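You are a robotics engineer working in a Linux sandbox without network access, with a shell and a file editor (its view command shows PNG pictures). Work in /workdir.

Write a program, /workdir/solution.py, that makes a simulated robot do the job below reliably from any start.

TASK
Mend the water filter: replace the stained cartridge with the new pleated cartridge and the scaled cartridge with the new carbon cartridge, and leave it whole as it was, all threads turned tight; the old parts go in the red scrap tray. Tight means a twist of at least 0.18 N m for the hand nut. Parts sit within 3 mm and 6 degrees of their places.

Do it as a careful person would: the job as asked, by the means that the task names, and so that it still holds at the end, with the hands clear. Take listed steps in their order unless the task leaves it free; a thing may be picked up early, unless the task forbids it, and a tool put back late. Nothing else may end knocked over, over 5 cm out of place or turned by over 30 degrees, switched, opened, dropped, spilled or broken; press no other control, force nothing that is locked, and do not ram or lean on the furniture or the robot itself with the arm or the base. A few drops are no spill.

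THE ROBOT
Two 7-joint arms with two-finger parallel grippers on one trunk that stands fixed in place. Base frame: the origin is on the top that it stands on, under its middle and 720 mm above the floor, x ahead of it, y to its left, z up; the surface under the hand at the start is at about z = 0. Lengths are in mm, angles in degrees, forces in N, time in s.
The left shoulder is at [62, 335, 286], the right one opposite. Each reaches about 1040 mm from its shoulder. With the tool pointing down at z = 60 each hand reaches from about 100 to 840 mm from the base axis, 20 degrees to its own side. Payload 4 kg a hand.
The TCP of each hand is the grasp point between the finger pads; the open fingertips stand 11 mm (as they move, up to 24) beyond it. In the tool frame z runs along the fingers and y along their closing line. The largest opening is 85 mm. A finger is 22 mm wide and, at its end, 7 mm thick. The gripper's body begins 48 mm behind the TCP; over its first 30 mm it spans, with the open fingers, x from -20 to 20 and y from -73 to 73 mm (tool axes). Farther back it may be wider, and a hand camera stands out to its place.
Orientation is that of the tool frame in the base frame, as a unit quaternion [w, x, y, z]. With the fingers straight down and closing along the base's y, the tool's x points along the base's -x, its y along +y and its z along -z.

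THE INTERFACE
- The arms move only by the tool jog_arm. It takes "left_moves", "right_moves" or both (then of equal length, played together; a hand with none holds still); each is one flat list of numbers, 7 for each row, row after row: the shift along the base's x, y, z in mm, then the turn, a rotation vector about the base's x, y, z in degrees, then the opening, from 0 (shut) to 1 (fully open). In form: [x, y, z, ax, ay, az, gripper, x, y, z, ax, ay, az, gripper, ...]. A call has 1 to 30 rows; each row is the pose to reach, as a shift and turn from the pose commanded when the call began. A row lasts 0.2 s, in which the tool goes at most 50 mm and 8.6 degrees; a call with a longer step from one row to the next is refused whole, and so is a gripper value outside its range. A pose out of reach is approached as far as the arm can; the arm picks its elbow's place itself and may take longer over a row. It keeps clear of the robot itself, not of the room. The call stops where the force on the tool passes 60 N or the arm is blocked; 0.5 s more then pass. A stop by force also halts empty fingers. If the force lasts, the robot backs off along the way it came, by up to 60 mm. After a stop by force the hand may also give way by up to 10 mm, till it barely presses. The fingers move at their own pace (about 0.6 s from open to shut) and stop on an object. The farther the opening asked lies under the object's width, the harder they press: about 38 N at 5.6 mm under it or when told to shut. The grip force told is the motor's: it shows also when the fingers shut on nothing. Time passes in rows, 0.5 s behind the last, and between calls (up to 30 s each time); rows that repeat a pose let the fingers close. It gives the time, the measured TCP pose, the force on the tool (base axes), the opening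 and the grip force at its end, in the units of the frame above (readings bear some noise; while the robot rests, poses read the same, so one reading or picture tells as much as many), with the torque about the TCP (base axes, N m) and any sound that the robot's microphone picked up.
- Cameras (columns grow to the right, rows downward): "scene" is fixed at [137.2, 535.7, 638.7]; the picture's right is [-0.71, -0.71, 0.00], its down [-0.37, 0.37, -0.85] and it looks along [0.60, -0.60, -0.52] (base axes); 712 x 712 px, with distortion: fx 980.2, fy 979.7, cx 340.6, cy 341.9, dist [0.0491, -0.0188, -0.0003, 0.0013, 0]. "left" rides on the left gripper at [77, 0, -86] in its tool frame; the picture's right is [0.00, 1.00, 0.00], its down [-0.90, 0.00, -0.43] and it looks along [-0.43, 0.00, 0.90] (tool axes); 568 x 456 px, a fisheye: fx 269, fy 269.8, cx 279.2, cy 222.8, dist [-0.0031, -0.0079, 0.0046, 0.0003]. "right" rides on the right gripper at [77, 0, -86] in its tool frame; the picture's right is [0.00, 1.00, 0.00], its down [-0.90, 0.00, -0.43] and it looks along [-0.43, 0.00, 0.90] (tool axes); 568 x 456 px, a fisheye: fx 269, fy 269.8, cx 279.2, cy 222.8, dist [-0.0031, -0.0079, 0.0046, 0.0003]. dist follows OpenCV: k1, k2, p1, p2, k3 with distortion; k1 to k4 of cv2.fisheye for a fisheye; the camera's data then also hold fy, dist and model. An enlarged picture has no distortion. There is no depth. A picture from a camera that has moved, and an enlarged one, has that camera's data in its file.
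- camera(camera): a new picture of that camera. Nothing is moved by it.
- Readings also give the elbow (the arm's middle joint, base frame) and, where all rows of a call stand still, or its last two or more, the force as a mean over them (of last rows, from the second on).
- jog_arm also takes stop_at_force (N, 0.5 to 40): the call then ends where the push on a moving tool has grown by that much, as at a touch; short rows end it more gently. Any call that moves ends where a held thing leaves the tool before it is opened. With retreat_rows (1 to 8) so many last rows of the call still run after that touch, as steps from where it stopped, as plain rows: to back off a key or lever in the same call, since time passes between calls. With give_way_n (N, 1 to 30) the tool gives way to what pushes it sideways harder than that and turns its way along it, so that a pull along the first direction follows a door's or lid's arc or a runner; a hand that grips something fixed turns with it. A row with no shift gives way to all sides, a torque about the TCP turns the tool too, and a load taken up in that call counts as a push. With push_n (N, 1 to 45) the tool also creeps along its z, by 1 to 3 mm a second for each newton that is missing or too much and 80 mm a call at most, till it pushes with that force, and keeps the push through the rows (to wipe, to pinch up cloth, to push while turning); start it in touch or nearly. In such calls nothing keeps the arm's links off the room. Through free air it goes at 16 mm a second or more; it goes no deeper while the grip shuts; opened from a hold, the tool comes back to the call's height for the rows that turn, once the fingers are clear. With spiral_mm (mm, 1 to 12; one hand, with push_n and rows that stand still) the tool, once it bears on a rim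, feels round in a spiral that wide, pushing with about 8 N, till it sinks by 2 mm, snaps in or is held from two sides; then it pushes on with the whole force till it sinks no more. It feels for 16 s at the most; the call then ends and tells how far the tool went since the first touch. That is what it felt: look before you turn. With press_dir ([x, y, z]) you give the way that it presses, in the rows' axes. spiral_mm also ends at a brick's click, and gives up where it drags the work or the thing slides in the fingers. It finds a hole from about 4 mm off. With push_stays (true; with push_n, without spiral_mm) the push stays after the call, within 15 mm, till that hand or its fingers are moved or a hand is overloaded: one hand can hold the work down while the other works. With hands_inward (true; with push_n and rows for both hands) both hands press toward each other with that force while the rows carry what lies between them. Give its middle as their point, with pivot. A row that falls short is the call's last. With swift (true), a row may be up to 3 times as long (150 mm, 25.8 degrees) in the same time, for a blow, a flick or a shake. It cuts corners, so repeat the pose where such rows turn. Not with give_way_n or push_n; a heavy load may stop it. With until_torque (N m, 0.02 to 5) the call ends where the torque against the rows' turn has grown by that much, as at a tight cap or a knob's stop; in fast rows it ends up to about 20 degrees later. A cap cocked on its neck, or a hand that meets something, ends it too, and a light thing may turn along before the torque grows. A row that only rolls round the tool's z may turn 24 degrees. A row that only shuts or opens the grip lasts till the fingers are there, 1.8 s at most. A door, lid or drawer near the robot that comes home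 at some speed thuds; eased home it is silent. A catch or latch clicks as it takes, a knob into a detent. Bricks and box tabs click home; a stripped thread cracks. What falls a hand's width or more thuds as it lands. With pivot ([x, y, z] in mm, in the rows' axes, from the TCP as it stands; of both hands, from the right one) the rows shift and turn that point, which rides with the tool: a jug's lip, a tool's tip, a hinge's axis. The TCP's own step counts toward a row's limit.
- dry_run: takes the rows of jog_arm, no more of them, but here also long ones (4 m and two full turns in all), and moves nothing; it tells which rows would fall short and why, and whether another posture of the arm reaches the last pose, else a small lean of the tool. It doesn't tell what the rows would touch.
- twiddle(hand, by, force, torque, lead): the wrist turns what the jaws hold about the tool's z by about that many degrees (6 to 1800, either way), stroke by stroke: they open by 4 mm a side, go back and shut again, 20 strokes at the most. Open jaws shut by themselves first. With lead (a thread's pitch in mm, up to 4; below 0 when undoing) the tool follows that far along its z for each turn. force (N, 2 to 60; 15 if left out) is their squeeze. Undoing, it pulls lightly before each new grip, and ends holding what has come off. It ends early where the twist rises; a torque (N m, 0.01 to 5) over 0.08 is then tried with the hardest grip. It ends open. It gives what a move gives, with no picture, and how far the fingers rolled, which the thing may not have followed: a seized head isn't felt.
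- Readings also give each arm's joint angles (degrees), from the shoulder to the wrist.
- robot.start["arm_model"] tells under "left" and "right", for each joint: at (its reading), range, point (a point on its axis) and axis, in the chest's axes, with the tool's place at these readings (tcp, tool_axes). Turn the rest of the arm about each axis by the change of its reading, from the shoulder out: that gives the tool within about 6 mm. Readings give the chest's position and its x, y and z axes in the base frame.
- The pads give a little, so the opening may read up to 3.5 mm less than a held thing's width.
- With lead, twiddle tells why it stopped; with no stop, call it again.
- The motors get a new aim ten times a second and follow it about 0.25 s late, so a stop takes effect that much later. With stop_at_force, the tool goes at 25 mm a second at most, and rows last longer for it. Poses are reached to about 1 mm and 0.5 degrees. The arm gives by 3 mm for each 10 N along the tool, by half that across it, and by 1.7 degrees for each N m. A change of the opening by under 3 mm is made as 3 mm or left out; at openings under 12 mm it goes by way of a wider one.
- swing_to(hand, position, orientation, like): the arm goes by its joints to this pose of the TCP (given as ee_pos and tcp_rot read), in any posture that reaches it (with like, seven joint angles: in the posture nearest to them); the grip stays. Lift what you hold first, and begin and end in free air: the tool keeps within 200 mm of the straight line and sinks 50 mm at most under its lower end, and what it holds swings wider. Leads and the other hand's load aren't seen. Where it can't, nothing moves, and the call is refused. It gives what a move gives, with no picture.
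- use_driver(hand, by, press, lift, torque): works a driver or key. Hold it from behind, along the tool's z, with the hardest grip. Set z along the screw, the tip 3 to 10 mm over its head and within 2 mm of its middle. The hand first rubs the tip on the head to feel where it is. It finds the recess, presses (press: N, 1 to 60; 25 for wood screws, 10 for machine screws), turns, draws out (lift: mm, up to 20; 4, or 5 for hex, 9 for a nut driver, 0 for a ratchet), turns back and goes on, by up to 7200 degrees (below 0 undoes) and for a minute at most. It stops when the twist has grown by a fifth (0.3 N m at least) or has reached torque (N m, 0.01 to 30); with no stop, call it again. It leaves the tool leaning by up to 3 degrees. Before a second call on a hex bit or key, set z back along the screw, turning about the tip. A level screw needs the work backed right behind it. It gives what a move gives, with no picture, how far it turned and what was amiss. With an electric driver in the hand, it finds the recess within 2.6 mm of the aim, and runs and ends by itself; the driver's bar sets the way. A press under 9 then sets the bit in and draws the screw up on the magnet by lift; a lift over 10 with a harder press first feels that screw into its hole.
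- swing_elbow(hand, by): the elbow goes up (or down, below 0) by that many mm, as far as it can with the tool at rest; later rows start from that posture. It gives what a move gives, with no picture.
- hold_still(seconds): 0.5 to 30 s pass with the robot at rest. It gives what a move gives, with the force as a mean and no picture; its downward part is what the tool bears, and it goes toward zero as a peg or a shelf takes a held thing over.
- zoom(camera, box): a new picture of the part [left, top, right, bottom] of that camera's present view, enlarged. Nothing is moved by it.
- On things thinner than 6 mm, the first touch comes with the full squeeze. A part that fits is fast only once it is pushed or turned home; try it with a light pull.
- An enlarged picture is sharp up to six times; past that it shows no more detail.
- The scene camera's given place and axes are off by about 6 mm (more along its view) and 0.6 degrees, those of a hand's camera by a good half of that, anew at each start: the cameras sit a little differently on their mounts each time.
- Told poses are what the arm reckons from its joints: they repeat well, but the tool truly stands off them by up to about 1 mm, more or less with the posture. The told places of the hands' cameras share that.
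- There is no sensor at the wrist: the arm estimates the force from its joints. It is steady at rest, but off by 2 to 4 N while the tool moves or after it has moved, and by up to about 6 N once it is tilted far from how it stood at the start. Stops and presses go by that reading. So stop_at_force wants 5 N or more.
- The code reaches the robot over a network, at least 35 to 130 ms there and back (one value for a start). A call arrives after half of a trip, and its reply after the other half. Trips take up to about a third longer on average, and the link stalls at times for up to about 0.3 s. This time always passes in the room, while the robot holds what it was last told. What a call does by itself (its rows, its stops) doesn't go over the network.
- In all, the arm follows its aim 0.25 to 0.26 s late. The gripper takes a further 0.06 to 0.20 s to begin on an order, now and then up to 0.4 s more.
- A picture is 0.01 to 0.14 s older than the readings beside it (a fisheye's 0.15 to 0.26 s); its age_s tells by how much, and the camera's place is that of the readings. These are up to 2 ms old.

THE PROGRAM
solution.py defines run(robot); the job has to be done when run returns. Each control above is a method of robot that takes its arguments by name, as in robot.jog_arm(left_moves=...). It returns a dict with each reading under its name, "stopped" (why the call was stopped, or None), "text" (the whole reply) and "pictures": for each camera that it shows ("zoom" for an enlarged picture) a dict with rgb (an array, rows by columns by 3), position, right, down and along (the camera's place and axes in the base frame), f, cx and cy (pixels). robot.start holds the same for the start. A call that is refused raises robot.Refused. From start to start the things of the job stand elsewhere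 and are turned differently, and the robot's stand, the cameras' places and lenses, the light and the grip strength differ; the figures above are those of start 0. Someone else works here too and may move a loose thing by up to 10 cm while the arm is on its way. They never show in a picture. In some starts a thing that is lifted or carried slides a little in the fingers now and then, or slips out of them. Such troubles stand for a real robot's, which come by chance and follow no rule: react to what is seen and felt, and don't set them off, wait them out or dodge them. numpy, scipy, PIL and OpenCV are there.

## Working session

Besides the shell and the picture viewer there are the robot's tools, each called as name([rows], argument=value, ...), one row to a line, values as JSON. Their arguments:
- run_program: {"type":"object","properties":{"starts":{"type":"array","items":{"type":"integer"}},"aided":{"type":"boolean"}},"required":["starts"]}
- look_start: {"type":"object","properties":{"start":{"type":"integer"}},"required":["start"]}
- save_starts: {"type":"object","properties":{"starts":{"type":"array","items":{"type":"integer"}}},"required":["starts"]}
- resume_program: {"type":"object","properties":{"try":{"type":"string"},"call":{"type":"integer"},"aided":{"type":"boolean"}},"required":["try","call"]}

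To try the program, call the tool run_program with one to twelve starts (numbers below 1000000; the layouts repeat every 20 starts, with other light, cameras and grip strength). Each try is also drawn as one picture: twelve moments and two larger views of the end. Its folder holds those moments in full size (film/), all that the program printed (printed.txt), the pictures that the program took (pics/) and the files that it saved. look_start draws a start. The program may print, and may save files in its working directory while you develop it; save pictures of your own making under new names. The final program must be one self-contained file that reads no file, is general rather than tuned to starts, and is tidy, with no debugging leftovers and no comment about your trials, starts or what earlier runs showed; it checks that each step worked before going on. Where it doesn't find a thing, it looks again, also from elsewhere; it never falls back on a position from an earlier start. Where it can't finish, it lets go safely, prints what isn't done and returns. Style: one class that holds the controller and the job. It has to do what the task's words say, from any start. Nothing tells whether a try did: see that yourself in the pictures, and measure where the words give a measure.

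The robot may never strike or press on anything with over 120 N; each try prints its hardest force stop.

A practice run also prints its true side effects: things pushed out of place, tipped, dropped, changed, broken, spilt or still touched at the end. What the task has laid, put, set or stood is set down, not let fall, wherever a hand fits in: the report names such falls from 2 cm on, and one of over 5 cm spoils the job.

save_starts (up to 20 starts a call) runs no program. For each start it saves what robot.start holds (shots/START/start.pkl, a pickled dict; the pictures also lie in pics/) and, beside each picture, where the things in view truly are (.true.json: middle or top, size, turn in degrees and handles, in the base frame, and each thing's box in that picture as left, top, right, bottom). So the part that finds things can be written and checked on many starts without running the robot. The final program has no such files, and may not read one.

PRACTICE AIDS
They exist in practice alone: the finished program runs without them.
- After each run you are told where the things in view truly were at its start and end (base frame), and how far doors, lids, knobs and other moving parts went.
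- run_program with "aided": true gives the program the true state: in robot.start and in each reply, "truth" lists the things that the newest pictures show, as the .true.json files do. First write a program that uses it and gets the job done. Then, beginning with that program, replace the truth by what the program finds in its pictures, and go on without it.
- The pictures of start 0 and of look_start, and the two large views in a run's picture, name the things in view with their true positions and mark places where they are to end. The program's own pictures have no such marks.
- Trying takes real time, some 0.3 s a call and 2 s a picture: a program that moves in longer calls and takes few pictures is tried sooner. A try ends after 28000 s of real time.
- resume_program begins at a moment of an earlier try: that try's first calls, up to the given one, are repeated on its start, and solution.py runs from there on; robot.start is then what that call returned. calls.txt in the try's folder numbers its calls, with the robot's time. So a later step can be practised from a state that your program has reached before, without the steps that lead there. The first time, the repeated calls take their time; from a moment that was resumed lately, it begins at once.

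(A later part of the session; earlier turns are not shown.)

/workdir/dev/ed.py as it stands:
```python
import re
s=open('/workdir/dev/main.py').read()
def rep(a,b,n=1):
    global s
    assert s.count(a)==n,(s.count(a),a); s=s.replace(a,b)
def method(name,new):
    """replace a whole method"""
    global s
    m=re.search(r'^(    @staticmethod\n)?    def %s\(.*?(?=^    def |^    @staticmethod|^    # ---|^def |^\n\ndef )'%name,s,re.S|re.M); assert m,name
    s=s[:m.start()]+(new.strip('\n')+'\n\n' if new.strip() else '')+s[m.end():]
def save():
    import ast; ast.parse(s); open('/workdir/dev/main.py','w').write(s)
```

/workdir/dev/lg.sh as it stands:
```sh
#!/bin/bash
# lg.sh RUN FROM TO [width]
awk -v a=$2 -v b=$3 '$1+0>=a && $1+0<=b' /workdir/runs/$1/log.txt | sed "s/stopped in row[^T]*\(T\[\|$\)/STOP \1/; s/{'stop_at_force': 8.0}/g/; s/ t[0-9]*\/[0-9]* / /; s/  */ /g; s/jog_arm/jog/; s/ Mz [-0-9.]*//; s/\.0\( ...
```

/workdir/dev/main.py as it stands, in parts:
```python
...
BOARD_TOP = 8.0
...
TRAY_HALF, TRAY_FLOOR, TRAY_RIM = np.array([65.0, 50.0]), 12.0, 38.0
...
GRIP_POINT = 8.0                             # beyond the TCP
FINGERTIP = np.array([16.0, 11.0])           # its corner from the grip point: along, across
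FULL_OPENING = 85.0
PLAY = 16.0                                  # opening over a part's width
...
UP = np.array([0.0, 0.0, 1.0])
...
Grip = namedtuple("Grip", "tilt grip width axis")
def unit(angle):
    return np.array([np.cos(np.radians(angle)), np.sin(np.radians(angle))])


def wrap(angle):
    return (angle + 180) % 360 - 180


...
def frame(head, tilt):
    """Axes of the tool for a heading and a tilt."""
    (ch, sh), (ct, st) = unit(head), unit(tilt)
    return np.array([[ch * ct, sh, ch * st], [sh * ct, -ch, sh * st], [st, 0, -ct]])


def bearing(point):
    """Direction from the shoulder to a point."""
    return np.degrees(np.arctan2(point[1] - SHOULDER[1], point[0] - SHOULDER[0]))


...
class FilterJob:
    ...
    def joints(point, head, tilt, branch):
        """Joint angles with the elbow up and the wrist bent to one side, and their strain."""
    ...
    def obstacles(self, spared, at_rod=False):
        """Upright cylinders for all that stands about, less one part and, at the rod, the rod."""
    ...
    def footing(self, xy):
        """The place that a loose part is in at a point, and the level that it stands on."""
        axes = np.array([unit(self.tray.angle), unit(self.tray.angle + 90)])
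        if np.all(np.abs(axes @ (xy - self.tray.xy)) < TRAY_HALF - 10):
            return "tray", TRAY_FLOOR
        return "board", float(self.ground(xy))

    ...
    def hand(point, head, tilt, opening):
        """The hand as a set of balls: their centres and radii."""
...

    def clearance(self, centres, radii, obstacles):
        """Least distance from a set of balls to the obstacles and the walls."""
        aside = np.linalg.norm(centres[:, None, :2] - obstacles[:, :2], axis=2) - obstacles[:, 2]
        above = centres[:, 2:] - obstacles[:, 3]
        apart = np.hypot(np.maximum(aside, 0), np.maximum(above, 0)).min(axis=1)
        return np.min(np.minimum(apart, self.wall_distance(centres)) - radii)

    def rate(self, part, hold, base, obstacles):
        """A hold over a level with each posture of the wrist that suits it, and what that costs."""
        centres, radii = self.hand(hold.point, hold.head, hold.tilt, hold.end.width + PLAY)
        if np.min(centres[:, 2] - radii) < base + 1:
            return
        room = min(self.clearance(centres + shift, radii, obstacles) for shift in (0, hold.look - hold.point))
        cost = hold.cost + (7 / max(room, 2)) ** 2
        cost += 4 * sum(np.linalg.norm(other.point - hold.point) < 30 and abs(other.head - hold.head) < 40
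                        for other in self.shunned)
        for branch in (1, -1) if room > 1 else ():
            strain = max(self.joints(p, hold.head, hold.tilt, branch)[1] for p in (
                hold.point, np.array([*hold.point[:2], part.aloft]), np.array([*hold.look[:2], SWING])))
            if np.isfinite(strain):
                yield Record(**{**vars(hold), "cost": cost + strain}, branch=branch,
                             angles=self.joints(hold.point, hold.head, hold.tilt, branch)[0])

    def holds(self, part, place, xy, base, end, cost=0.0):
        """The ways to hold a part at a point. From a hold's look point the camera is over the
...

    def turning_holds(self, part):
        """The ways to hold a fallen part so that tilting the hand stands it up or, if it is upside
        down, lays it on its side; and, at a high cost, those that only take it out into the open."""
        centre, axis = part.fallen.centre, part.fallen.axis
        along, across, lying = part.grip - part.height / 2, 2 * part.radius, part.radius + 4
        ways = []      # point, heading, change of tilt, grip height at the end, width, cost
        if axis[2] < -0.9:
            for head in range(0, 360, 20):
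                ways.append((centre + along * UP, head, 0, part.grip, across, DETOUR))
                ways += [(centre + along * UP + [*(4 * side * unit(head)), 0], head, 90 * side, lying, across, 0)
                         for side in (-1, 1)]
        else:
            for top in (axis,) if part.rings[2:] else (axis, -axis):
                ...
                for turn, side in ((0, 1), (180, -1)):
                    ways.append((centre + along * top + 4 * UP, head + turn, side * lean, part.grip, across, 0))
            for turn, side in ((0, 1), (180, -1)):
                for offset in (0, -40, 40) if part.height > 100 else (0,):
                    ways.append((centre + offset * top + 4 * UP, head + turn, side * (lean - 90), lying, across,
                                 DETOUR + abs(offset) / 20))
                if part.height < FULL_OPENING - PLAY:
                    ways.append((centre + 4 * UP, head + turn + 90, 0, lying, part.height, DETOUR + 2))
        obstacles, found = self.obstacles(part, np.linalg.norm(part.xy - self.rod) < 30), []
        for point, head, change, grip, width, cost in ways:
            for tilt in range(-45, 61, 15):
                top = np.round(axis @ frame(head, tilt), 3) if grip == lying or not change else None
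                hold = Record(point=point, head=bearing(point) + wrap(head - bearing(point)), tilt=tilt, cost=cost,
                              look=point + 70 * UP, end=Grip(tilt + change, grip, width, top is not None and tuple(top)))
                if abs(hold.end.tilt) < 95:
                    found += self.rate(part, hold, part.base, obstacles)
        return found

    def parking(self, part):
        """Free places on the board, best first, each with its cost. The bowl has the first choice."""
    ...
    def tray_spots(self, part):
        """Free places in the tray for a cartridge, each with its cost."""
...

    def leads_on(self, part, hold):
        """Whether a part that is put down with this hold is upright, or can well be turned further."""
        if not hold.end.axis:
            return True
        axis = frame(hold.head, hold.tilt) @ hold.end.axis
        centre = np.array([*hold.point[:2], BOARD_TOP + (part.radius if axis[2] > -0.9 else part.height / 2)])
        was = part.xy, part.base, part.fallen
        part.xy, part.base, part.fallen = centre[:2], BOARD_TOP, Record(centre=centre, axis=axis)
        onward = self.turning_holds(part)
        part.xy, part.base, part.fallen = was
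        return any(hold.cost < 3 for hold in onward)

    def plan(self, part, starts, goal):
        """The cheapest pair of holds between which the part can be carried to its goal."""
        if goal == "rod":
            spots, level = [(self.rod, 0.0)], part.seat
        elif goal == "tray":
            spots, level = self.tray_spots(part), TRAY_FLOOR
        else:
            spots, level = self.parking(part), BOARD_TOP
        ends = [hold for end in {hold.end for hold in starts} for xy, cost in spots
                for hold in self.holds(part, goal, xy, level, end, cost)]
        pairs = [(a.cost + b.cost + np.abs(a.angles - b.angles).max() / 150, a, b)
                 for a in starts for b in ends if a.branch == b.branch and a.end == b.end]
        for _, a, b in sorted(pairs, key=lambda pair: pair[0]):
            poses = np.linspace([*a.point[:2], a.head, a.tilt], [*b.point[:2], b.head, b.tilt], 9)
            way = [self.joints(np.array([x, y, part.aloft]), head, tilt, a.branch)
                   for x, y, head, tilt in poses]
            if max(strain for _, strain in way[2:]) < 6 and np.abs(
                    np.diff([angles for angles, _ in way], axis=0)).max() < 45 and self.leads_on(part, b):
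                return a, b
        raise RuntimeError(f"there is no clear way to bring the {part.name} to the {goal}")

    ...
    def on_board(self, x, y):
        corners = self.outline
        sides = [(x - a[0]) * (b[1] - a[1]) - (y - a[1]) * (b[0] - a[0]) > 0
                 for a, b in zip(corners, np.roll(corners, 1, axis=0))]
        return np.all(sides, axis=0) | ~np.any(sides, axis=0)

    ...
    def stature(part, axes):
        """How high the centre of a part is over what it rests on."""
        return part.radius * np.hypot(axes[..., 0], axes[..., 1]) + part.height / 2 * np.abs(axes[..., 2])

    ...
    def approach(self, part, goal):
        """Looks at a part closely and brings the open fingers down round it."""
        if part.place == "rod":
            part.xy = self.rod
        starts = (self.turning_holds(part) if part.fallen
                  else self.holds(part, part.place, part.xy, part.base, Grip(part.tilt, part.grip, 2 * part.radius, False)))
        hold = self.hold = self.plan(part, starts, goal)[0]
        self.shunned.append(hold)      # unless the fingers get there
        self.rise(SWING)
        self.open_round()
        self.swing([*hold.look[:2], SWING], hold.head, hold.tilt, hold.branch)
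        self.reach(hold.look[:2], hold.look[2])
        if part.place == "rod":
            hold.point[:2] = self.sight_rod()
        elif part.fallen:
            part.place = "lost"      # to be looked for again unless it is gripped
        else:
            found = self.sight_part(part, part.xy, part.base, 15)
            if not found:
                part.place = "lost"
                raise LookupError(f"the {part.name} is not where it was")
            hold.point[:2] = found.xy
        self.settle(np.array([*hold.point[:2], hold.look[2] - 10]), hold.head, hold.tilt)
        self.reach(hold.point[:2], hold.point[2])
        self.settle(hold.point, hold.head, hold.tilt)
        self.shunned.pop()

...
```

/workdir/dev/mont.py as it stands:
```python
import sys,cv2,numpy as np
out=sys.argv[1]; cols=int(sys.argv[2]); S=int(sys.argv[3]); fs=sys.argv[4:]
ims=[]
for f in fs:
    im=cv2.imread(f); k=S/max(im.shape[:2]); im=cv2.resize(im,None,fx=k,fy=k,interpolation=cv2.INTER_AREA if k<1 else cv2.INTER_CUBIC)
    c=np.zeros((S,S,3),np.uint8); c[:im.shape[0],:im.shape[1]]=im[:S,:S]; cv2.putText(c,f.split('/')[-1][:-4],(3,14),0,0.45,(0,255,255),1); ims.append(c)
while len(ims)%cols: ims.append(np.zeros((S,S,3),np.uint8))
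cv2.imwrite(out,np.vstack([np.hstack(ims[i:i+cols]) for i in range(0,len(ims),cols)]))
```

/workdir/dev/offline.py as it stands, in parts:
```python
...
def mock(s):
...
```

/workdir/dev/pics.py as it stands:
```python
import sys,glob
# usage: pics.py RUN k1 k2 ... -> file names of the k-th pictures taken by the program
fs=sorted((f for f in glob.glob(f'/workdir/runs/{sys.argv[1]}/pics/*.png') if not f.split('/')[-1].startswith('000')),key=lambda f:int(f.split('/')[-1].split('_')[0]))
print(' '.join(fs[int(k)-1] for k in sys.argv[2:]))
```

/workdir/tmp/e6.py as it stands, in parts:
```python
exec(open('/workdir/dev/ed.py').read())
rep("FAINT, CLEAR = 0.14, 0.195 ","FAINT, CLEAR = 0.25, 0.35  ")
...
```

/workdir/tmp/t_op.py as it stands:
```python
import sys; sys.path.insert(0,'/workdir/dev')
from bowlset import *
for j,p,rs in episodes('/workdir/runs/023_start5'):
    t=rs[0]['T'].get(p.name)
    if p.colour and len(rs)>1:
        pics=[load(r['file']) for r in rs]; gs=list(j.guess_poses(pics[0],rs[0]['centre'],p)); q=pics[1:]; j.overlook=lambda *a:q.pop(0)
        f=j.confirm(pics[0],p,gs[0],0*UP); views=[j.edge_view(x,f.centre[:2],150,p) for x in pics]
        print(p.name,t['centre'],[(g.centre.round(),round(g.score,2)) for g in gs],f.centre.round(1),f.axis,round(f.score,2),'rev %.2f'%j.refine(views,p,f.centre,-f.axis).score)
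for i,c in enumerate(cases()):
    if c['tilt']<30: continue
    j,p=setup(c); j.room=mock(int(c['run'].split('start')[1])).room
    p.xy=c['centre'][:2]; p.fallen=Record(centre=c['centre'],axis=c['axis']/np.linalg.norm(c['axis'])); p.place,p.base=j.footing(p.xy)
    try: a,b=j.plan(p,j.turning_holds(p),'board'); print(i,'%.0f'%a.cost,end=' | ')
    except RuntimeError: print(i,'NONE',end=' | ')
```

```bash
cd /workdir; dev/lg.sh 026_start60 177 200 200 | grep -v -E "SEARCH|MEASURE" | head -40; cat > tmp/t_rim.py <<'E'
import sys; sys.path.insert(0,'/workdir/dev')
from offline import *
for s,xy,ax in ((60,(451,-99),(1,0,0)),):
    j=mock(s); p=j.parts['hand nut']; p.xy=np.array(xy,float); p.fallen=Record(centre=np.array([*xy,26.]),axis=np.array(ax,float)); p.place,p.base='board',8.0
    st=j.turning_holds(p)
    for h in sorted(st,key=lambda h:h.cost)[:14]: print(round(h.cost,1),h.point,round(h.head),h.tilt,h.branch,h.end,h.angles.round())
    for end in {h.end for h in st}:
        e=[h for xy,c in j.parking(p) for h in j.holds(p,'board',xy,8.0,end,c)]
        print(end,len(e),e and (round(min(h.cost for h in e),1),{h.branch for h in e}))
    a,b=j.plan(p,st,'board'); print(a,b)
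E
OMP_NUM_THREADS=1 python3 tmp/t_rim.py
```

```text
177 FALLEN hand nut [ 462. -223.39 17.96] [ 0.02 -1. -0. ] sc 0.20 T[460, -97] z[4, 48] tilt90 yaw-78.0
177 LOCATED hand nut board [459.76 -97.51] 8.0 [0.99 0.17 0.02] T[460, -97] z[4, 48] tilt90 yaw-78.0
178 jog [443.2 -15.4 299.5] h-84 t29.6 F [0.3, 0.6, 0] op 52.1 J [ 26 16 -2 95 -30 55 70] 
179 swing_to [460.5 -96.9 269.7] h10 t15.1 F [-0.4, 0.8, 1.8] op 52.1 J [ 55 34 2 67 13 73 -67] 
180 jog g [458.9 -98.2 100.8] h10 t15.0 F [-1.5, -0.9, 0.3] op 52.1 J [ 56 44 3 82 15 48 -73] 
181 jog [459.6 -97.3 90.1] h10 t15.0 F [-2.4, -2.4, 0.5] op 52.1 J [ 56 44 4 83 15 47 -73] 
182 jog g [460.2 -97.5 31.2] h10 t15.0 F [-0.1, 0.3, 0.2] op 52.1 J [ 56 50 3 85 17 40 -76] 
183 jog [459.3 -96.9 29.9] h10 t15.0 F [0, 0.2, 0.4] op 52.1 J [ 56 50 3 85 17 40 -76] 
184 jog [459.8 -97.8 30.5] h10 t15.0 F [-0.5, -0.1, 0.9] op 52.1 J [ 56 50 3 85 17 40 -76] 
185 jog [459.8 -97.7 30.6] h10 t15.0 F [-0.6, -0.2, 0.9] op 35.1 J [ 56 50 3 85 17 40 -76] 
186 jog [459.4 -97.9 211.7] h10 t15.0 F [-0.5, 1.2, 0.9] op 35.1 J [ 55 36 1 74 14 64 -69] T[460, -98] z[185, 228] tilt90 yaw-78.0
187 jog [451.7 -98.5 211.5] h-3 t13.8 F [-0.1, -0.3, 0.2] op 35.1 J [ 52 34 -3 77 14 61 -57] T[452, -99] z[184, 228] tilt91 yaw-91.0
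188 jog [450.3 -99.4 90.9] h-3 t13.6 F [0.7, 1.3, 2.6] op 35.1 J [ 53 43 -1 86 16 44 -61] T[451, -99] z[64, 108] tilt91 yaw-91.0
189 jog g [451. -98.9 40.1] h-3 t13.6 F [-0.5, -0.3, 1.3] op 35.1 J [ 54 47 0 88 17 37 -63] T[451, -99] z[13, 57] tilt91 yaw-91.0
190 jog g [451.4 -99.6 31. ] h-3 t13.6 F [-1, 0.4, 3] op 35.1 J [ 54 48 1 88 17 36 -63] STOP T[452, -99] z[4, 48] tilt91 yaw-92.0
191 jog [451.4 -99.5 34. ] h-3 t13.6 F [-0.6, 0.4, 1.4] op 35.1 J [ 54 48 1 88 17 36 -63] T[452, -99] z[7, 51] tilt91 yaw-92.0
192 jog g [450.9 -99.2 30.9] h-3 t13.6 F [-1.2, 1.3, 2.4] op 35.1 J [ 54 48 1 88 17 36 -63] STOP T[451, -99] z[4, 48] tilt91 yaw-92.0
193 jog [451. -99.2 30.8] h-3 t13.6 F [-0.7, 1, 1.7] op 52.1 J [ 54 48 1 88 17 36 -63] 
194 jog [451.2 -99.3 67.4] h-3 t13.6 F [-0.9, 1.6, -0.5] op 52.1 J [ 53 45 0 87 16 41 -62] 
195 jog [450.8 -98.8 270. ] h-3 t13.7 F [-0.3, -0.5, 1.2] op 52.1 J [ 52 32 -2 70 12 70 -54] 
196 swing_to [389.6 -32.1 300.2] h-48 t10.1 F [0.7, 0.3, 1.4] op 52.1 J [46 18 -2 86 1 66 -1] 
197 GUESS 45 hand nut [455.85 -99.4 30.25] [-1. 0.01 -0.06] sc 0.35 T[451, -99] z[4, 48] tilt90 yaw-91.0
198 swing_to [469.6 -96.2 299.5] h13 t-9.9 F [-0.8, 0.6, 1.8] op 52.1 J [ 42 47 2 35 -9 103 -55] 
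200 swing_to [315.2 -55.9 300.7] h-17 t20.1 F [-0.4, 0.5, -1.6] op 52.1 J [ 64 12 -3 97 18 59 -57] 
0.6 [460.25 -99.    30.  ] 0 0 1 Grip(tilt=np.float64(90.0), grip=19.0, width=35.4, axis=False) [ 47.  53.   0.  74.  -0.  53. -47.]
1.5 [460.25 -99.    30.  ] 0 -15 1 Grip(tilt=np.float64(75.0), grip=19.0, width=35.4, axis=False) [ 42.  61.   0.  57. -10.  73. -38.]
1.6 [460.25 -99.    30.  ] -180 0 1 Grip(tilt=np.float64(-90.0), grip=19.0, width=35.4, axis=False) [ 47.  53.   0.  74.  -0.  53. 133.]
2.7 [460.25 -99.    30.  ] -180 15 1 Grip(tilt=np.float64(-75.0), grip=19.0, width=35.4, axis=False) [ 42.  61.   0.  57. -10.  73. 142.]
8.3 [451. -99.  30.] 0 15 1 Grip(tilt=np.float64(15.0), grip=21.7, width=35.4, axis=(np.float64(0.966), np.float64(0.0), np.float64(0.259))) [ 54.  48.   0.  89.  21.  36. -70.]
8.5 [451. -99.  30.] -180 -45 1 Grip(tilt=np.float64(-45.0), grip=21.7, width=35.4, axis=(np.float64(-0.707), np.float64(0.0), np.float64(0.707))) [ 69.  52.   0. 104.  86.  41.  35.]
8.5 [451. -99.  30.] 0 0 1 Grip(tilt=np.float64(0.0), grip=21.7, width=35.4, axis=(np.float64(1.0), np.float64(0.0), np.float64(0.0))) [ 48.  52.   0.  76.  -0.  52. -48.]
8.6 [451. -99.  30.] -180 -30 1 Grip(tilt=np.float64(-30.0), grip=21.7, width=35.4, axis=(np.float64(-0.866), np.float64(0.0), np.float64(0.5))) [62. 48.  0. 98. 57. 32. 69.]
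8.9 [451. -99.  30.] 0 30 1 Grip(tilt=np.float64(30.0), grip=21.7, width=35.4, axis=(np.float64(0.866), np.float64(0.0), np.float64(0.5))) [  62.   48.    0.   98.   57.   32. -111.]
8.9 [451. -99.  30.] 0 60 -1 Grip(tilt=np.float64(60.0), grip=21.7, width=35.4, axis=(np.float64(0.5), np.float64(0.0), np.float64(0.866))) [ 75.  60.   0. 105. -84. -57.  17.]
9.0 [451. -99.  30.] -180 -15 1 Grip(tilt=np.float64(-15.0), grip=21.7, width=35.4, axis=(np.float64(-0.966), np.float64(0.0), np.float64(0.259))) [ 54.  48.   0.  89.  21.  36. 110.]
9.3 [451. -99.  30.] 0 45 -1 Grip(tilt=np.float64(45.0), grip=21.7, width=35.4, axis=(np.float64(0.707), np.float64(0.0), np.float64(0.707))) [ 69.  52.   0. 104. -94. -41.  35.]
9.3 [451. -99.  30.] 0 -15 1 Grip(tilt=np.float64(-15.0), grip=21.7, width=35.4, axis=(np.float64(0.966), np.float64(0.0), np.float64(-0.259))) [ 42.  60.   0.  59. -11.  72. -38.]
9.6 [451. -99.  30.] -180 0 1 Grip(tilt=np.float64(0.0), grip=21.7, width=35.4, axis=(np.float64(-1.0), np.float64(0.0), np.float64(0.0))) [ 48.  52.   0.  76.  -0.  52. 132.]
Grip(tilt=np.float64(90.0), grip=19.0, width=35.4, axis=False) 0 []
Grip(tilt=15, grip=21.7, width=19.5, axis=(np.float64(-0.0), np.float64(-1.0), np.float64(-0.0))) 240 (np.float64(1.2), {1})
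Grip(tilt=np.float64(75.0), grip=19.0, width=35.4, axis=False) 0 []
Grip(tilt=15, grip=21.7, width=19.5, axis=(np.float64(0.0), np.float64(1.0), np.float64(0.0))) 240 (np.float64(1.2), {1})
Grip(tilt=np.float64(-15.0), grip=21.7, width=35.4, axis=(np.float64(0.966), np.float64(0.0), np.float64(-0.259))) 211 (np.float64(1.5), {1})
Grip(tilt=45, grip=21.7, width=19.5, axis=(np.float64(-0.0), np.float64(-1.0), np.float64(-0.0))) 248 (np.float64(2.1), {1, -1})
Grip(tilt=np.float64(15.0), grip=21.7, width=35.4, axis=(np.float64(0.966), np.float64(0.0), np.float64(0.259))) 240 (np.float64(1.2), {1})
Grip(tilt=np.float64(0.0), grip=21.7, width=35.4, axis=(np.float64(-1.0), np.float64(0.0), np.float64(0.0))) 224 (np.float64(1.2), {1})
Grip(tilt=np.float64(30.0), grip=21.7, width=35.4, axis=(np.float64(0.866), np.float64(0.0), np.float64(0.5))) 316 (np.float64(1.7), {1, -1})
Grip(tilt=np.float64(-45.0), grip=21.7, width=35.4, axis=(np.float64(-0.707), np.float64(0.0), np.float64(0.707))) 137 (np.float64(1.3), {1, -1})
Grip(tilt=0, grip=21.7, width=19.5, axis=(np.float64(-0.0), np.float64(-1.0), np.float64(0.0))) 229 (np.float64(1.2), {1})
Grip(tilt=np.float64(-75.0), grip=19.0, width=35.4, axis=False) 0 []
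Grip(tilt=0, grip=21.7, width=19.5, axis=(np.float64(0.0), np.float64(1.0), np.float64(0.0))) 229 (np.float64(1.2), {1})
Grip(tilt=np.float64(15.0), grip=21.7, width=35.4, axis=(np.float64(-0.966), np.float64(0.0), np.float64(-0.259))) 240 (np.float64(1.2), {1})
Grip(tilt=np.float64(0.0), grip=21.7, width=35.4, axis=(np.float64(1.0), np.float64(0.0), np.float64(0.0))) 224 (np.float64(1.2), {1})
Grip(tilt=np.float64(-90.0), grip=19.0, width=35.4, axis=False) 0 []
Grip(tilt=np.float64(-15.0), grip=21.7, width=35.4, axis=(np.float64(-0.966), np.float64(0.0), np.float64(0.259))) 211 (np.float64(1.5), {1})
Grip(tilt=-15, grip=21.7, width=19.5, axis=(np.float64(-0.0), np.float64(-1.0), np.float64(0.0))) 211 (np.float64(1.5), {1})
Grip(tilt=-30, grip=21.7, width=19.5, axis=(np.float64(0.0), np.float64(1.0), np.float64(-0.0))) 284 (np.float64(1.4), {1, -1})
Grip(tilt=-15, grip=21.7, width=19.5, axis=(np.float64(0.0), np.float64(1.0), np.float64(-0.0))) 211 (np.float64(1.5), {1})
Grip(tilt=np.float64(60.0), grip=21.7, width=35.4, axis=(np.float64(0.5), np.float64(0.0), np.float64(0.866))) 94 (np.float64(1.8), {1, -1})
Grip(tilt=np.float64(-30.0), grip=21.7, width=35.4, axis=(np.float64(-0.866), np.float64(0.0), np.float64(0.5))) 284 (np.float64(1.4), {1, -1})
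Grip(tilt=np.float64(45.0), grip=21.7, width=35.4, axis=(np.float64(0.707), np.float64(0.0), np.float64(0.707))) 242 (np.float64(2.2), {1, -1})
Grip(tilt=30, grip=21.7, width=19.5, axis=(np.float64(-0.0), np.float64(-1.0), np.float64(-0.0))) 316 (np.float64(1.7), {1, -1})
namespace(point=array([451., -99.,  30.]), head=np.float64(-7.105427357601002e-15), tilt=15, cost=np.float64(8.315082752273938), look=array([451., -99., 100.]), end=Grip(tilt=np.float64(15.0), grip=21.7, width=35.4, axis=(np.float64(0.966), np.float64(0.0), np.float64(0.259))), branch=1, angles=array([ 54.25,  48.21,   0.  ,  88.67,  20.91,  36.06, -70.47])) namespace(point=array([451. , -99. ,  29.7]), head=np.float64(-2.6532720284122107), tilt=np.float64(15.0), end=Grip(tilt=np.float64(15.0), grip=21.7, width=35.4, axis=(np.float64(0.966), np.float64(0.0), np.float64(0.259))), cost=np.float64(1.1992806643623104), look=array([451. , -99. ,  67.5]), branch=1, angles=array([ 54.  ,  47.96,   0.  ,  89.37,  20.67,  34.94, -67.56]))
```

```bash
cd /workdir; cat > tmp/e1.py <<'E'
exec(open('/workdir/dev/ed.py').read())
rep('''    def clearance(self, centres, radii, obstacles):''','''    def grounded(self, height, tilt):
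        """Whether the hand would touch a level that lies so far under its grip point."""
        centres, radii = self.hand(height * UP, 0, tilt, FULL_OPENING)
        return np.min(centres[:, 2] - radii) < 1

    def clearance(self, centres, radii, obstacles):''')
rep('''        centres, radii = self.hand(hold.point, hold.head, hold.tilt, hold.end.width + PLAY)
        if np.min(centres[:, 2] - radii) < base + 1:
            return
''','''        if self.grounded(hold.point[2] - base, hold.tilt):
            return
        centres, radii = self.hand(hold.point, hold.head, hold.tilt, hold.end.width + PLAY)
''')
rep("if abs(hold.end.tilt) < 95:","if abs(hold.end.tilt) < 95 and not self.grounded(grip, hold.end.tilt):")
save()
E
python3 tmp/e1.py
cat > tmp/t_chain.py <<'E'
import sys; sys.path.insert(0,'/workdir/dev')
from offline import *
import collections
rng=np.random.default_rng(int(sys.argv[1])); res=collections.defaultdict(list)
for it in range(int(sys.argv[2])):
    s=int(rng.integers(20)); j=mock(s)
    name=rng.choice(['hand nut','sealing collar','hand nut','sealing collar','scaled cartridge','filter bowl']); p=j.parts[name]
    while True:
        xy=j.rod+rng.uniform(90,240)*unit(rng.uniform(0,360))
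        if j.on_board(*xy) and all(np.linalg.norm(xy-o[:2])>o[2]+p.radius+(p.height/2) for o in j.obstacles(p)): break
    inv=rng.random()<0.35
    ax=-UP if inv else np.r_[unit(rng.uniform(0,360)),0]
    p.xy=xy; p.place,p.base=j.footing(xy); p.fallen=Record(centre=np.r_[xy,p.base+j.stature(p,ax)],axis=ax)
    out=[]; t=time.time(); n=0
    for n in range(1,7):
        try: a,b=j.plan(p,j.turning_holds(p),'board')
        except RuntimeError: out.append('NONE'); n=99; break
        out.append('%d>%d(%.0f,%.0f)'%(a.tilt,b.tilt,a.cost,b.cost))
        if not b.end.axis: break
        ax2=frame(b.head,b.tilt)@b.end.axis; p.xy=b.point[:2]+rng.normal(size=2)*2; p.place,p.base='board',8.0
        p.fallen=Record(centre=np.r_[p.xy,8+j.stature(p,ax2)],axis=ax2)
    res[name,inv].append(n)
    if n>2+inv: print(s,name,xy.round(),ax.round(2),out,'%.1fs'%(time.time()-t),flush=True)
for k,v in res.items(): print(k,sorted(collections.Counter(v).items()))
E
(OMP_NUM_THREADS=1 timeout 500 python3 tmp/t_chain.py 1 100 > tmp/ch1.txt 2>&1 &) ; OMP_NUM_THREADS=1 timeout 500 python3 tmp/t_chain.py 2 100; sleep 20; cat tmp/ch1.txt
```

```text
2 scaled cartridge [ 791. -152.] [0.95 0.33 0.  ] ['NONE'] 0.0s
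11 hand nut [819.   3.] [ 1.   -0.08  0.  ] ['NONE'] 0.0s
1 hand nut [682. -85.] [-0.73  0.69  0.  ] ['NONE'] 0.0s
8 hand nut [ 779. -112.] [-0.71 -0.7   0.  ] ['NONE'] 0.0s
3 filter bowl [457. 187.] [-0. -0. -1.] ['-45>45(0,4)', '15>15(9,2)', '15>15(8,2)', '15>14(8,2)', '15>15(8,2)', '15>14(8,2)'] 9.7s
0 scaled cartridge [849. -81.] [ 0.12 -0.99  0.  ] ['NONE'] 0.0s
0 hand nut [662. -79.] [ 0.95 -0.33  0.  ] ['NONE'] 0.0s
11 filter bowl [ 659. -137.] [0.12 0.99 0.  ] ['NONE'] 0.0s
8 sealing collar [ 699. -125.] [ 0.63 -0.78  0.  ] ['NONE'] 0.0s
(np.str_('sealing collar'), True) [(2, 18)]
(np.str_('sealing collar'), False) [(1, 2), (2, 18), (99, 1)]
(np.str_('scaled cartridge'), True) [(2, 5)]
(np.str_('scaled cartridge'), False) [(1, 6), (2, 7), (99, 2)]
(np.str_('hand nut'), False) [(1, 3), (2, 12), (99, 4)]
(np.str_('hand nut'), True) [(2, 7)]
(np.str_('filter bowl'), True) [(2, 4), (6, 1)]
(np.str_('filter bowl'), False) [(1, 9), (99, 1)]
16 hand nut [193.  44.] [-0.22  0.98  0.  ] ['NONE'] 0.0s
13 scaled cartridge [ 756. -123.] [-0.8 -0.6  0. ] ['NONE'] 0.0s
0 hand nut [661. 115.] [-0.97  0.23  0.  ] ['15>15(9,1)', '15>15(8,1)', '15>14(8,1)', '15>15(8,1)', '15>14(8,1)', '15>15(8,1)'] 14.0s
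1 hand nut [685. -70.] [ 0.82 -0.58  0.  ] ['NONE'] 0.0s
11 sealing collar [717.  72.] [ 0.62 -0.79  0.  ] ['NONE'] 0.0s
15 filter bowl [418. 215.] [-0.91  0.41  0.  ] ['0>0(8,3)', '15>15(9,2)', '15>15(8,2)', '15>14(8,2)', '15>15(8,2)', '15>14(8,2)'] 5.0s
11 scaled cartridge [ 787. -114.] [ 0.88 -0.47  0.  ] ['NONE'] 0.0s
4 sealing collar [ 763. -144.] [-0.69  0.73  0.  ] ['NONE'] 0.0s
(np.str_('sealing collar'), False) [(1, 7), (2, 11), (99, 2)]
(np.str_('hand nut'), False) [(1, 3), (2, 16), (6, 1), (99, 2)]
(np.str_('hand nut'), True) [(2, 9), (3, 1)]
(np.str_('scaled cartridge'), True) [(2, 8)]
(np.str_('filter bowl'), False) [(1, 8), (2, 4), (6, 1)]
(np.str_('sealing collar'), True) [(2, 12)]
(np.str_('scaled cartridge'), False) [(1, 5), (2, 3), (99, 2)]
(np.str_('filter bowl'), True) [(2, 5)]
```

```bash
cd /workdir; python3 dev/mont.py tmp/m1.png 2 568 $(python3 dev/pics.py 026_start72 14) $(python3 dev/pics.py 026_start62 11); dev/lg.sh 026_start72 100 112 200 | grep -E "SEARCH|MEASURE|LOCATED|PART"; dev/lg.sh 026_start62 90 100 200 | grep -E "SEARCH|MEASURE|LOCATED|PART"
```

```text
105 SEARCH 13 55.2 [538.99 15.41] sc 0.81
107 MEASURE [ 20. 149.3] guess [539. 15.4] xy [536.31 18.36] r 19.71 sup 0.86 sc 0.27
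107 SEARCH 14 20.0 [393.55 96.83] sc 0.71
107 MEASURE [20. 22.3] guess [393.5 96.8] xy [392.32 97.6 ] r 19.84 sup 0.46 sc 0.70
107 MEASURE [11. 23.] guess [392.3 97.6] None
107 LOCATED sealing collar board [392.32 97.6 ] 8.0 None T[391, 99] z[8, 23] tilt180 yaw-13.0
111 MEASURE [55.2 27. ] guess [539. 15.4] xy [540.06 15.95] r 55.46 sup 0.98 sc 0.93
111 MEASURE [ 4. 170.8] guess [540.1 15.9] xy [540.52 16.17] r 4.05 sup 1.00 sc 0.80
93 SEARCH 10 55.2 [640.86 14.26] sc 0.74
95 SEARCH 11 17.7 [ 398.96 -151.49] sc 0.60
95 MEASURE [17. 26.8] guess [ 399. -151.5] xy [ 398.62 -151.27] r 16.79 sup 0.43 sc 0.57
95 MEASURE [ 8.7 27.5] guess [ 398.6 -151.3] None
95 LOCATED hand nut board [ 398.62 -151.27] 8.0 None T[398, -151] z[2, 50] tilt90 yaw122.0
99 MEASURE [55.2 27. ] guess [640.9 14.3] xy [641.2 15.09] r 55.17 sup 0.99 sc 0.95
99 MEASURE [ 4. 170.8] guess [641.2 15.1] xy [641.11 15.2 ] r 4.03 sup 1.00 sc 0.82
```

View /workdir/tmp/m1.png

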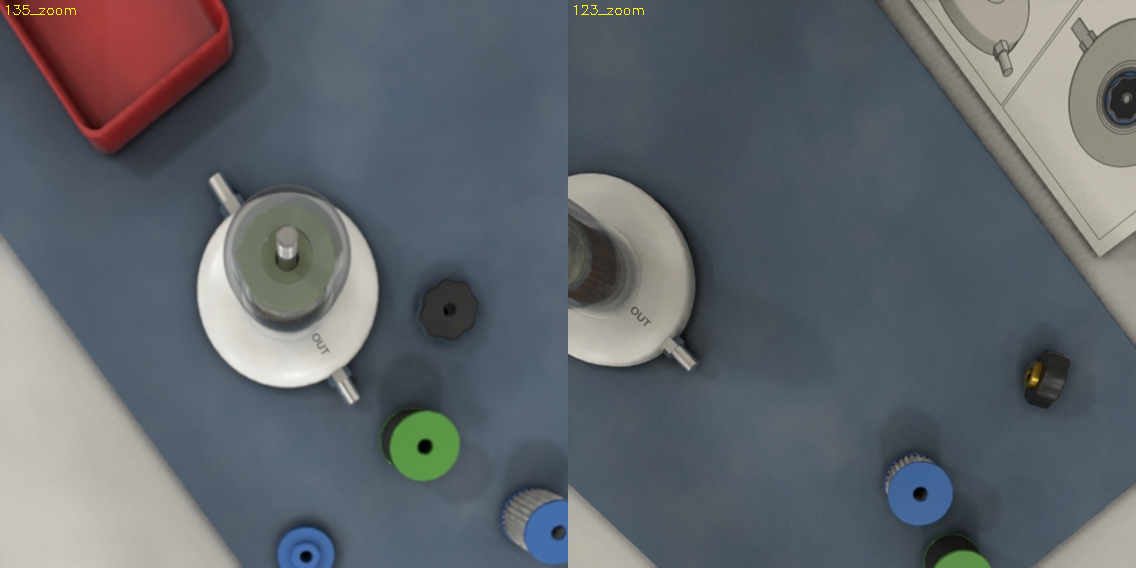

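```bash
cd /workdir; cat > tmp/t_rim.py <<'E'
import sys; sys.path.insert(0,'/workdir/dev')
from offline import *
for s,name,xy,ax in ((0,'hand nut',(661,115),(-0.97,0.23,0)),(15,'filter bowl',(418,215),(-0.91,0.41,0))):
    j=mock(s); p=j.parts[name]; ax=np.array(ax)/np.linalg.norm(ax); p.xy=np.array(xy,float); p.fallen=Record(centre=np.array([*xy,8+p.radius]),axis=ax); p.place,p.base='board',8.0
    for n in range(3):
        st=j.turning_holds(p)
        print('--',p.xy,p.fallen.axis)
        for h in sorted(st,key=lambda h:h.cost)[:4]:
            e=[g for xy,c in j.parking(p) for g in j.holds(p,'board',xy,8.0,h.end,c) if g.branch==h.branch]
            print(round(h.cost,1),h.point,round(h.head),h.tilt,h.branch,h.end[:3],h.angles.round(),len(e),e and round(min(g.cost for g in e),1))
        a,b=j.plan(p,st,'board'); print('   chosen',round(a.cost,1),round(b.cost,1),a.tilt,b.tilt,b.point,b.head)
        if not b.end.axis: break
        ax2=frame(b.head,b.tilt)@b.end.axis; p.xy=b.point[:2]; p.fallen=Record(centre=np.r_[p.xy,8+j.stature(p,ax2)],axis=ax2)
E
OMP_NUM_THREADS=1 python3 tmp/t_rim.py
```

```text
-- [661. 115.] [-0.97  0.23  0.  ]
1.0 [652.   117.13  29.7 ] -13 60 -1 (np.float64(-30.0), 19.0, 35.4) [ 25.  59.   0. 122. -11. -61.  -0.] 114 2.9
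4.6 [652.   117.13  29.7 ] -13 45 -1 (np.float64(-45.0), 19.0, 35.4) [ 23.  50.   0. 114. -14. -30.   5.] 62 2.9
8.7 [661.  115.   29.7] -13 15 1 (np.float64(15.0), 21.7, 35.4) [ 21.  51.   0.  82.   4.  32. -10.] 240 1.2
9.2 [661.  115.   29.7] -13 60 -1 (np.float64(60.0), 21.7, 35.4) [ 24.  59.   0. 120. -11. -59.   0.] 59 1.8
   chosen 8.7 1.2 15 15.0 [466.  -84.   29.7] -30.558965480832164
-- [466. -84.] [-0.86  0.51  0.  ]
2.4 [458.03 -79.3   29.71] -211 -30 1 (np.float64(59.9910852671332), 19.0, 35.4) [ 52.  44.   0. 112. 110.  11.  51.] 35 2.9
8.4 [466.  -84.   29.7] -31 15 1 (np.float64(15.0089147328668), 21.7, 35.4) [ 48.  46.   0.  95.  10.  25. -26.] 240 1.2
8.5 [466.  -84.   29.7] -31 0 1 (np.float64(0.008914732866799113), 21.7, 35.4) [ 46.  52.   0.  76.  -0.  52. -15.] 252 1.3
10.3 [466.  -84.   29.7] -211 -30 1 (np.float64(-30.0089147328668), 21.7, 35.4) [ 51.  44.   0. 110. 105.  10.  56.] 142 1.4
   chosen 8.4 1.2 15 15.0089147328668 [466.  -84.   29.7] -30.558965480832164
-- [466. -84.] [-0.86  0.51 -0.  ]
2.4 [458.03 -79.3   29.7 ] -211 -30 1 (np.float64(60.000001056333275), 19.0, 35.4) [ 52.  44.   0. 112. 110.  11.  51.] 35 2.9
8.4 [466.  -84.   29.7] -31 15 1 (np.float64(14.999998943666725), 21.7, 35.4) [ 48.  46.   0.  95.  10.  25. -26.] 240 1.2
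8.5 [466.  -84.   29.7] -31 0 1 (np.float64(-1.0563332750734844e-06), 21.7, 35.4) [ 46.  52.   0.  76.  -0.  52. -15.] 252 1.4
10.3 [466.  -84.   29.7] -211 -30 1 (np.float64(-29.999998943666725), 21.7, 35.4) [ 51.  44.   0. 110. 105.  10.  56.] 142 1.4
   chosen 8.4 1.2 15 14.999998943666725 [466.  -84.   29.7] -30.558965480832164
-- [418. 215.] [-0.91  0.41  0.  ]
8.4 [418. 215.  40.] -24 0 1 (np.float64(0.0), 32.0, 56.0) [ 18.  33.   0. 119.  -0.  27.   6.] 203 2.5
8.5 [418. 215.  40.] -24 -15 1 (np.float64(-15.0), 32.0, 56.0) [ 19.  41.   0. 104.   2.  50.   4.] 136 2.5
9.0 [418. 215.  40.] -24 -30 1 (np.float64(-30.0), 32.0, 56.0) [20. 51.  0. 88.  2. 71.  3.] 91 2.4
10.3 [454.47 198.57  40.  ] -24 0 1 (np.float64(0.0), 32.0, 56.0) [ 18.  36.   0. 112.  -0.  32.   6.] 203 2.5
   chosen 8.4 2.5 0 0.0 [ 226. -204.   40.] -72.73154612507714
-- [ 226. -204.] [-0.3   0.95  0.  ]
0.8 [ 216.35 -172.96   40.  ] -73 15 1 (np.float64(-75.0), 87.0, 56.0) [ 73.  40.   0. 106.   0.  19.   0.] 33 2.5
8.5 [ 226. -204.   40.] -73 15 1 (np.float64(15.0), 32.0, 56.0) [ 73.  43.   0. 100.   0.  23.   0.] 169 2.1
8.7 [ 226. -204.   40.] -73 0 1 (np.float64(0.0), 32.0, 56.0) [73. 49.  0. 81. -0. 50. -0.] 203 2.5
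10.4 [ 237.87 -242.2    40.  ] -73 15 1 (np.float64(15.0), 32.0, 56.0) [73. 46.  0. 91.  0. 28.  0.] 169 2.1
   chosen 8.5 2.2 15 15.0 [ 226. -219.   40.] -73.17636632655206
-- [ 226. -219.] [-0.29  0.96  0.  ]
0.7 [ 216.59 -187.89   40.02] -73 15 1 (np.float64(-74.9910852671332), 87.0, 56.0) [ 73.  41.   0. 103.   0.  20.  -0.] 33 2.5
8.5 [ 226.   -219.     40.01] -73 15 1 (np.float64(15.0089147328668), 32.0, 56.0) [73. 44.  0. 97.  0. 24. -0.] 169 2.1
8.9 [ 226.   -219.     40.01] -73 0 1 (np.float64(0.008914732866799113), 32.0, 56.0) [73. 51.  0. 77. -0. 52.  0.] 252 2.5
10.4 [ 237.58 -257.29   40.01] -73 15 1 (np.float64(15.0089147328668), 32.0, 56.0) [73. 47.  0. 88.  0. 30.  0.] 169 2.1
   chosen 8.5 2.2 15 15.0089147328668 [ 226. -219.   40.] -73.17636632655206
```

```bash
cd /workdir; cat > tmp/e2.py <<'E'
exec(open('/workdir/dev/ed.py').read())
rep('''    def turning_holds(self, part):''','''    def turning_holds(self, part, centre, axis, base):''')
rep('''        centre, axis = part.fallen.centre, part.fallen.axis
        along, across''','''        along, across''')
rep('''        obstacles, found = self.obstacles(part, np.linalg.norm(part.xy - self.rod) < 30), []
        for point, head, change, grip, width, cost in ways:
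            for tilt in range(-45, 61, 15):
                top = np.round(axis @ frame(head, tilt), 3) if grip == lying or not change else None
                hold = Record(point=point, head=bearing(point) + wrap(head - bearing(point)), tilt=tilt, cost=cost,
                              look=point + 70 * UP, end=Grip(tilt + change, grip, width, top is not None and tuple(top)))
                if abs(hold.end.tilt) < 95 and not self.grounded(grip, hold.end.tilt):
                    found += self.rate(part, hold, part.base, obstacles)
        return found
''','''        obstacles, found = self.obstacles(part, np.linalg.norm(centre[:2] - self.rod) < 30), []
        for point, head, change, grip, width, cost in ways:
            head = bearing(point) + wrap(head - bearing(point))
            for tilt in range(-45, 61, 15):
                upright = change and grip != lying
                end = Grip(tilt + change, grip, width, None if upright else tuple(axis @ frame(head, tilt)))
                if abs(end.tilt) < 95 and not self.grounded(grip, end.tilt):
                    hold = Record(point=point, head=head, tilt=tilt, cost=cost, look=point + 70 * UP, end=end)
                    found += self.rate(part, hold, base, obstacles)
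        return found
''')
rep("None if upright else tuple(axis @ frame(head, tilt)))","None if upright else tuple(np.round(axis @ frame(head, tilt), 3)))")
method('leads_on','''
    def leads_on(self, part, hold):
        """Whether a part that is put down with this hold is upright, or can well be turned further."""
        if not hold.end.axis:
            return True
        axis = frame(hold.head, hold.tilt) @ hold.end.axis
        centre = np.array([*hold.point[:2], BOARD_TOP + self.stature(part, axis)])
        onward = [each for each in self.turning_holds(part, centre, axis, BOARD_TOP) if each.cost < 3]
        return any(self.carries(part, onward, "board", [(centre[:2], 0.0)], BOARD_TOP, limit=4))

    def carries(self, part, starts, goal, spots, level, limit=6):
        """Pairs of holds, cheapest first, between which the arm can carry a part with limited strain."""
        ends = [hold for end in {hold.end for hold in starts} for xy, cost in spots
                for hold in self.holds(part, goal, xy, level, end, cost)]
        pairs = [(a.cost + b.cost + np.abs(a.angles - b.angles).max() / 150, a, b)
                 for a in starts for b in ends if a.branch == b.branch and a.end == b.end]
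        dead_ends = set()
        for _, a, b in sorted(pairs, key=lambda pair: pair[0]):
            if id(b) in dead_ends:
                continue
            poses = np.linspace([*a.point[:2], a.head, a.tilt], [*b.point[:2], b.head, b.tilt], 9)
            angles, strains = zip(*(self.joints(np.array([x, y, part.aloft]), head, tilt, a.branch)
                                    for x, y, head, tilt in poses))
            if max(strains[2:]) < limit and np.abs(np.diff(angles, axis=0)).max() < 7.5 * limit:
                if self.leads_on(part, b):
                    yield a, b
                else:
                    dead_ends.add(id(b))
''')
method('plan','''
    def plan(self, part, starts, goal):
        """The best pair of holds between which the part can be carried to its goal."""
        if goal == "rod":
            spots, level = [(self.rod, 0.0)], part.seat
        elif goal == "tray":
            spots, level = self.tray_spots(part), TRAY_FLOOR
        else:
            spots, level = self.parking(part), BOARD_TOP
        for pair in self.carries(part, starts, goal, spots, level):
            return pair
        raise RuntimeError(f"there is no clear way to bring the {part.name} to the {goal}")
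''')
rep('''        starts = (self.turning_holds(part) if part.fallen
                  else self.holds(part, part.place, part.xy, part.base, Grip(part.tilt, part.grip, 2 * part.radius, False)))
''','''        if part.fallen:
            starts = self.turning_holds(part, part.fallen.centre, part.fallen.axis, part.base)
        else:
            starts = self.holds(part, part.place, part.xy, part.base, Grip(part.tilt, part.grip, 2 * part.radius, None))
''')
save()
E
python3 tmp/e2.py
sed -i 's/j.turning_holds(p)/j.turning_holds(p,p.fallen.centre,p.fallen.axis,p.base)/' tmp/t_chain.py tmp/t_rim.py tmp/t_op.py
sed -i 's/    res\[name,inv\].append(n)/    res[str(name),inv].append(n); res["secs",0].append(int((time.time()-t)\/5)*5)/' tmp/t_chain.py
(OMP_NUM_THREADS=1 timeout 560 python3 tmp/t_chain.py 1 100 > tmp/ch1.txt 2>&1 &) ; OMP_NUM_THREADS=1 timeout 560 python3 tmp/t_chain.py 2 100; sleep 10; cat tmp/ch1.txt
```

```text
2 scaled cartridge [ 791. -152.] [0.95 0.33 0.  ] ['NONE'] 0.0s
11 hand nut [819.   3.] [ 1.   -0.08  0.  ] ['NONE'] 0.0s
1 hand nut [682. -85.] [-0.73  0.69  0.  ] ['NONE'] 0.0s
8 hand nut [ 779. -112.] [-0.71 -0.7   0.  ] ['NONE'] 0.0s
0 scaled cartridge [849. -81.] [ 0.12 -0.99  0.  ] ['NONE'] 0.0s
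0 hand nut [662. -79.] [ 0.95 -0.33  0.  ] ['NONE'] 0.0s
11 filter bowl [ 659. -137.] [0.12 0.99 0.  ] ['NONE'] 0.0s
8 sealing collar [ 699. -125.] [ 0.63 -0.78  0.  ] ['NONE'] 0.0s
('sealing collar', True) [(2, 20)]
('secs', 0) [(0, 70), (5, 30)]
('sealing collar', False) [(1, 4), (2, 17), (99, 1)]
('scaled cartridge', True) [(2, 6)]
('scaled cartridge', False) [(1, 5), (2, 7), (99, 2)]
('hand nut', False) [(1, 5), (2, 11), (99, 4)]
('hand nut', True) [(2, 7)]
('filter bowl', True) [(2, 5)]
('filter bowl', False) [(1, 4), (2, 1), (99, 1)]
16 hand nut [193.  44.] [-0.22  0.98  0.  ] ['NONE'] 0.0s
13 scaled cartridge [ 756. -123.] [-0.8 -0.6  0. ] ['NONE'] 0.0s
1 hand nut [685. -70.] [ 0.82 -0.58  0.  ] ['NONE'] 0.0s
11 sealing collar [717.  72.] [ 0.62 -0.79  0.  ] ['NONE'] 0.0s
11 scaled cartridge [ 787. -114.] [ 0.88 -0.47  0.  ] ['NONE'] 0.0s
4 sealing collar [ 763. -144.] [-0.69  0.73  0.  ] ['NONE'] 0.0s
('sealing collar', False) [(1, 10), (2, 10), (99, 2)]
('secs', 0) [(0, 76), (5, 24)]
('hand nut', False) [(1, 6), (2, 17), (99, 2)]
('hand nut', True) [(2, 13), (3, 1)]
('scaled cartridge', True) [(2, 8)]
('filter bowl', False) [(1, 7), (2, 3)]
('sealing collar', True) [(2, 8)]
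('scaled cartridge', False) [(1, 4), (2, 3), (99, 2)]
('filter bowl', True) [(2, 3), (3, 1)]
```

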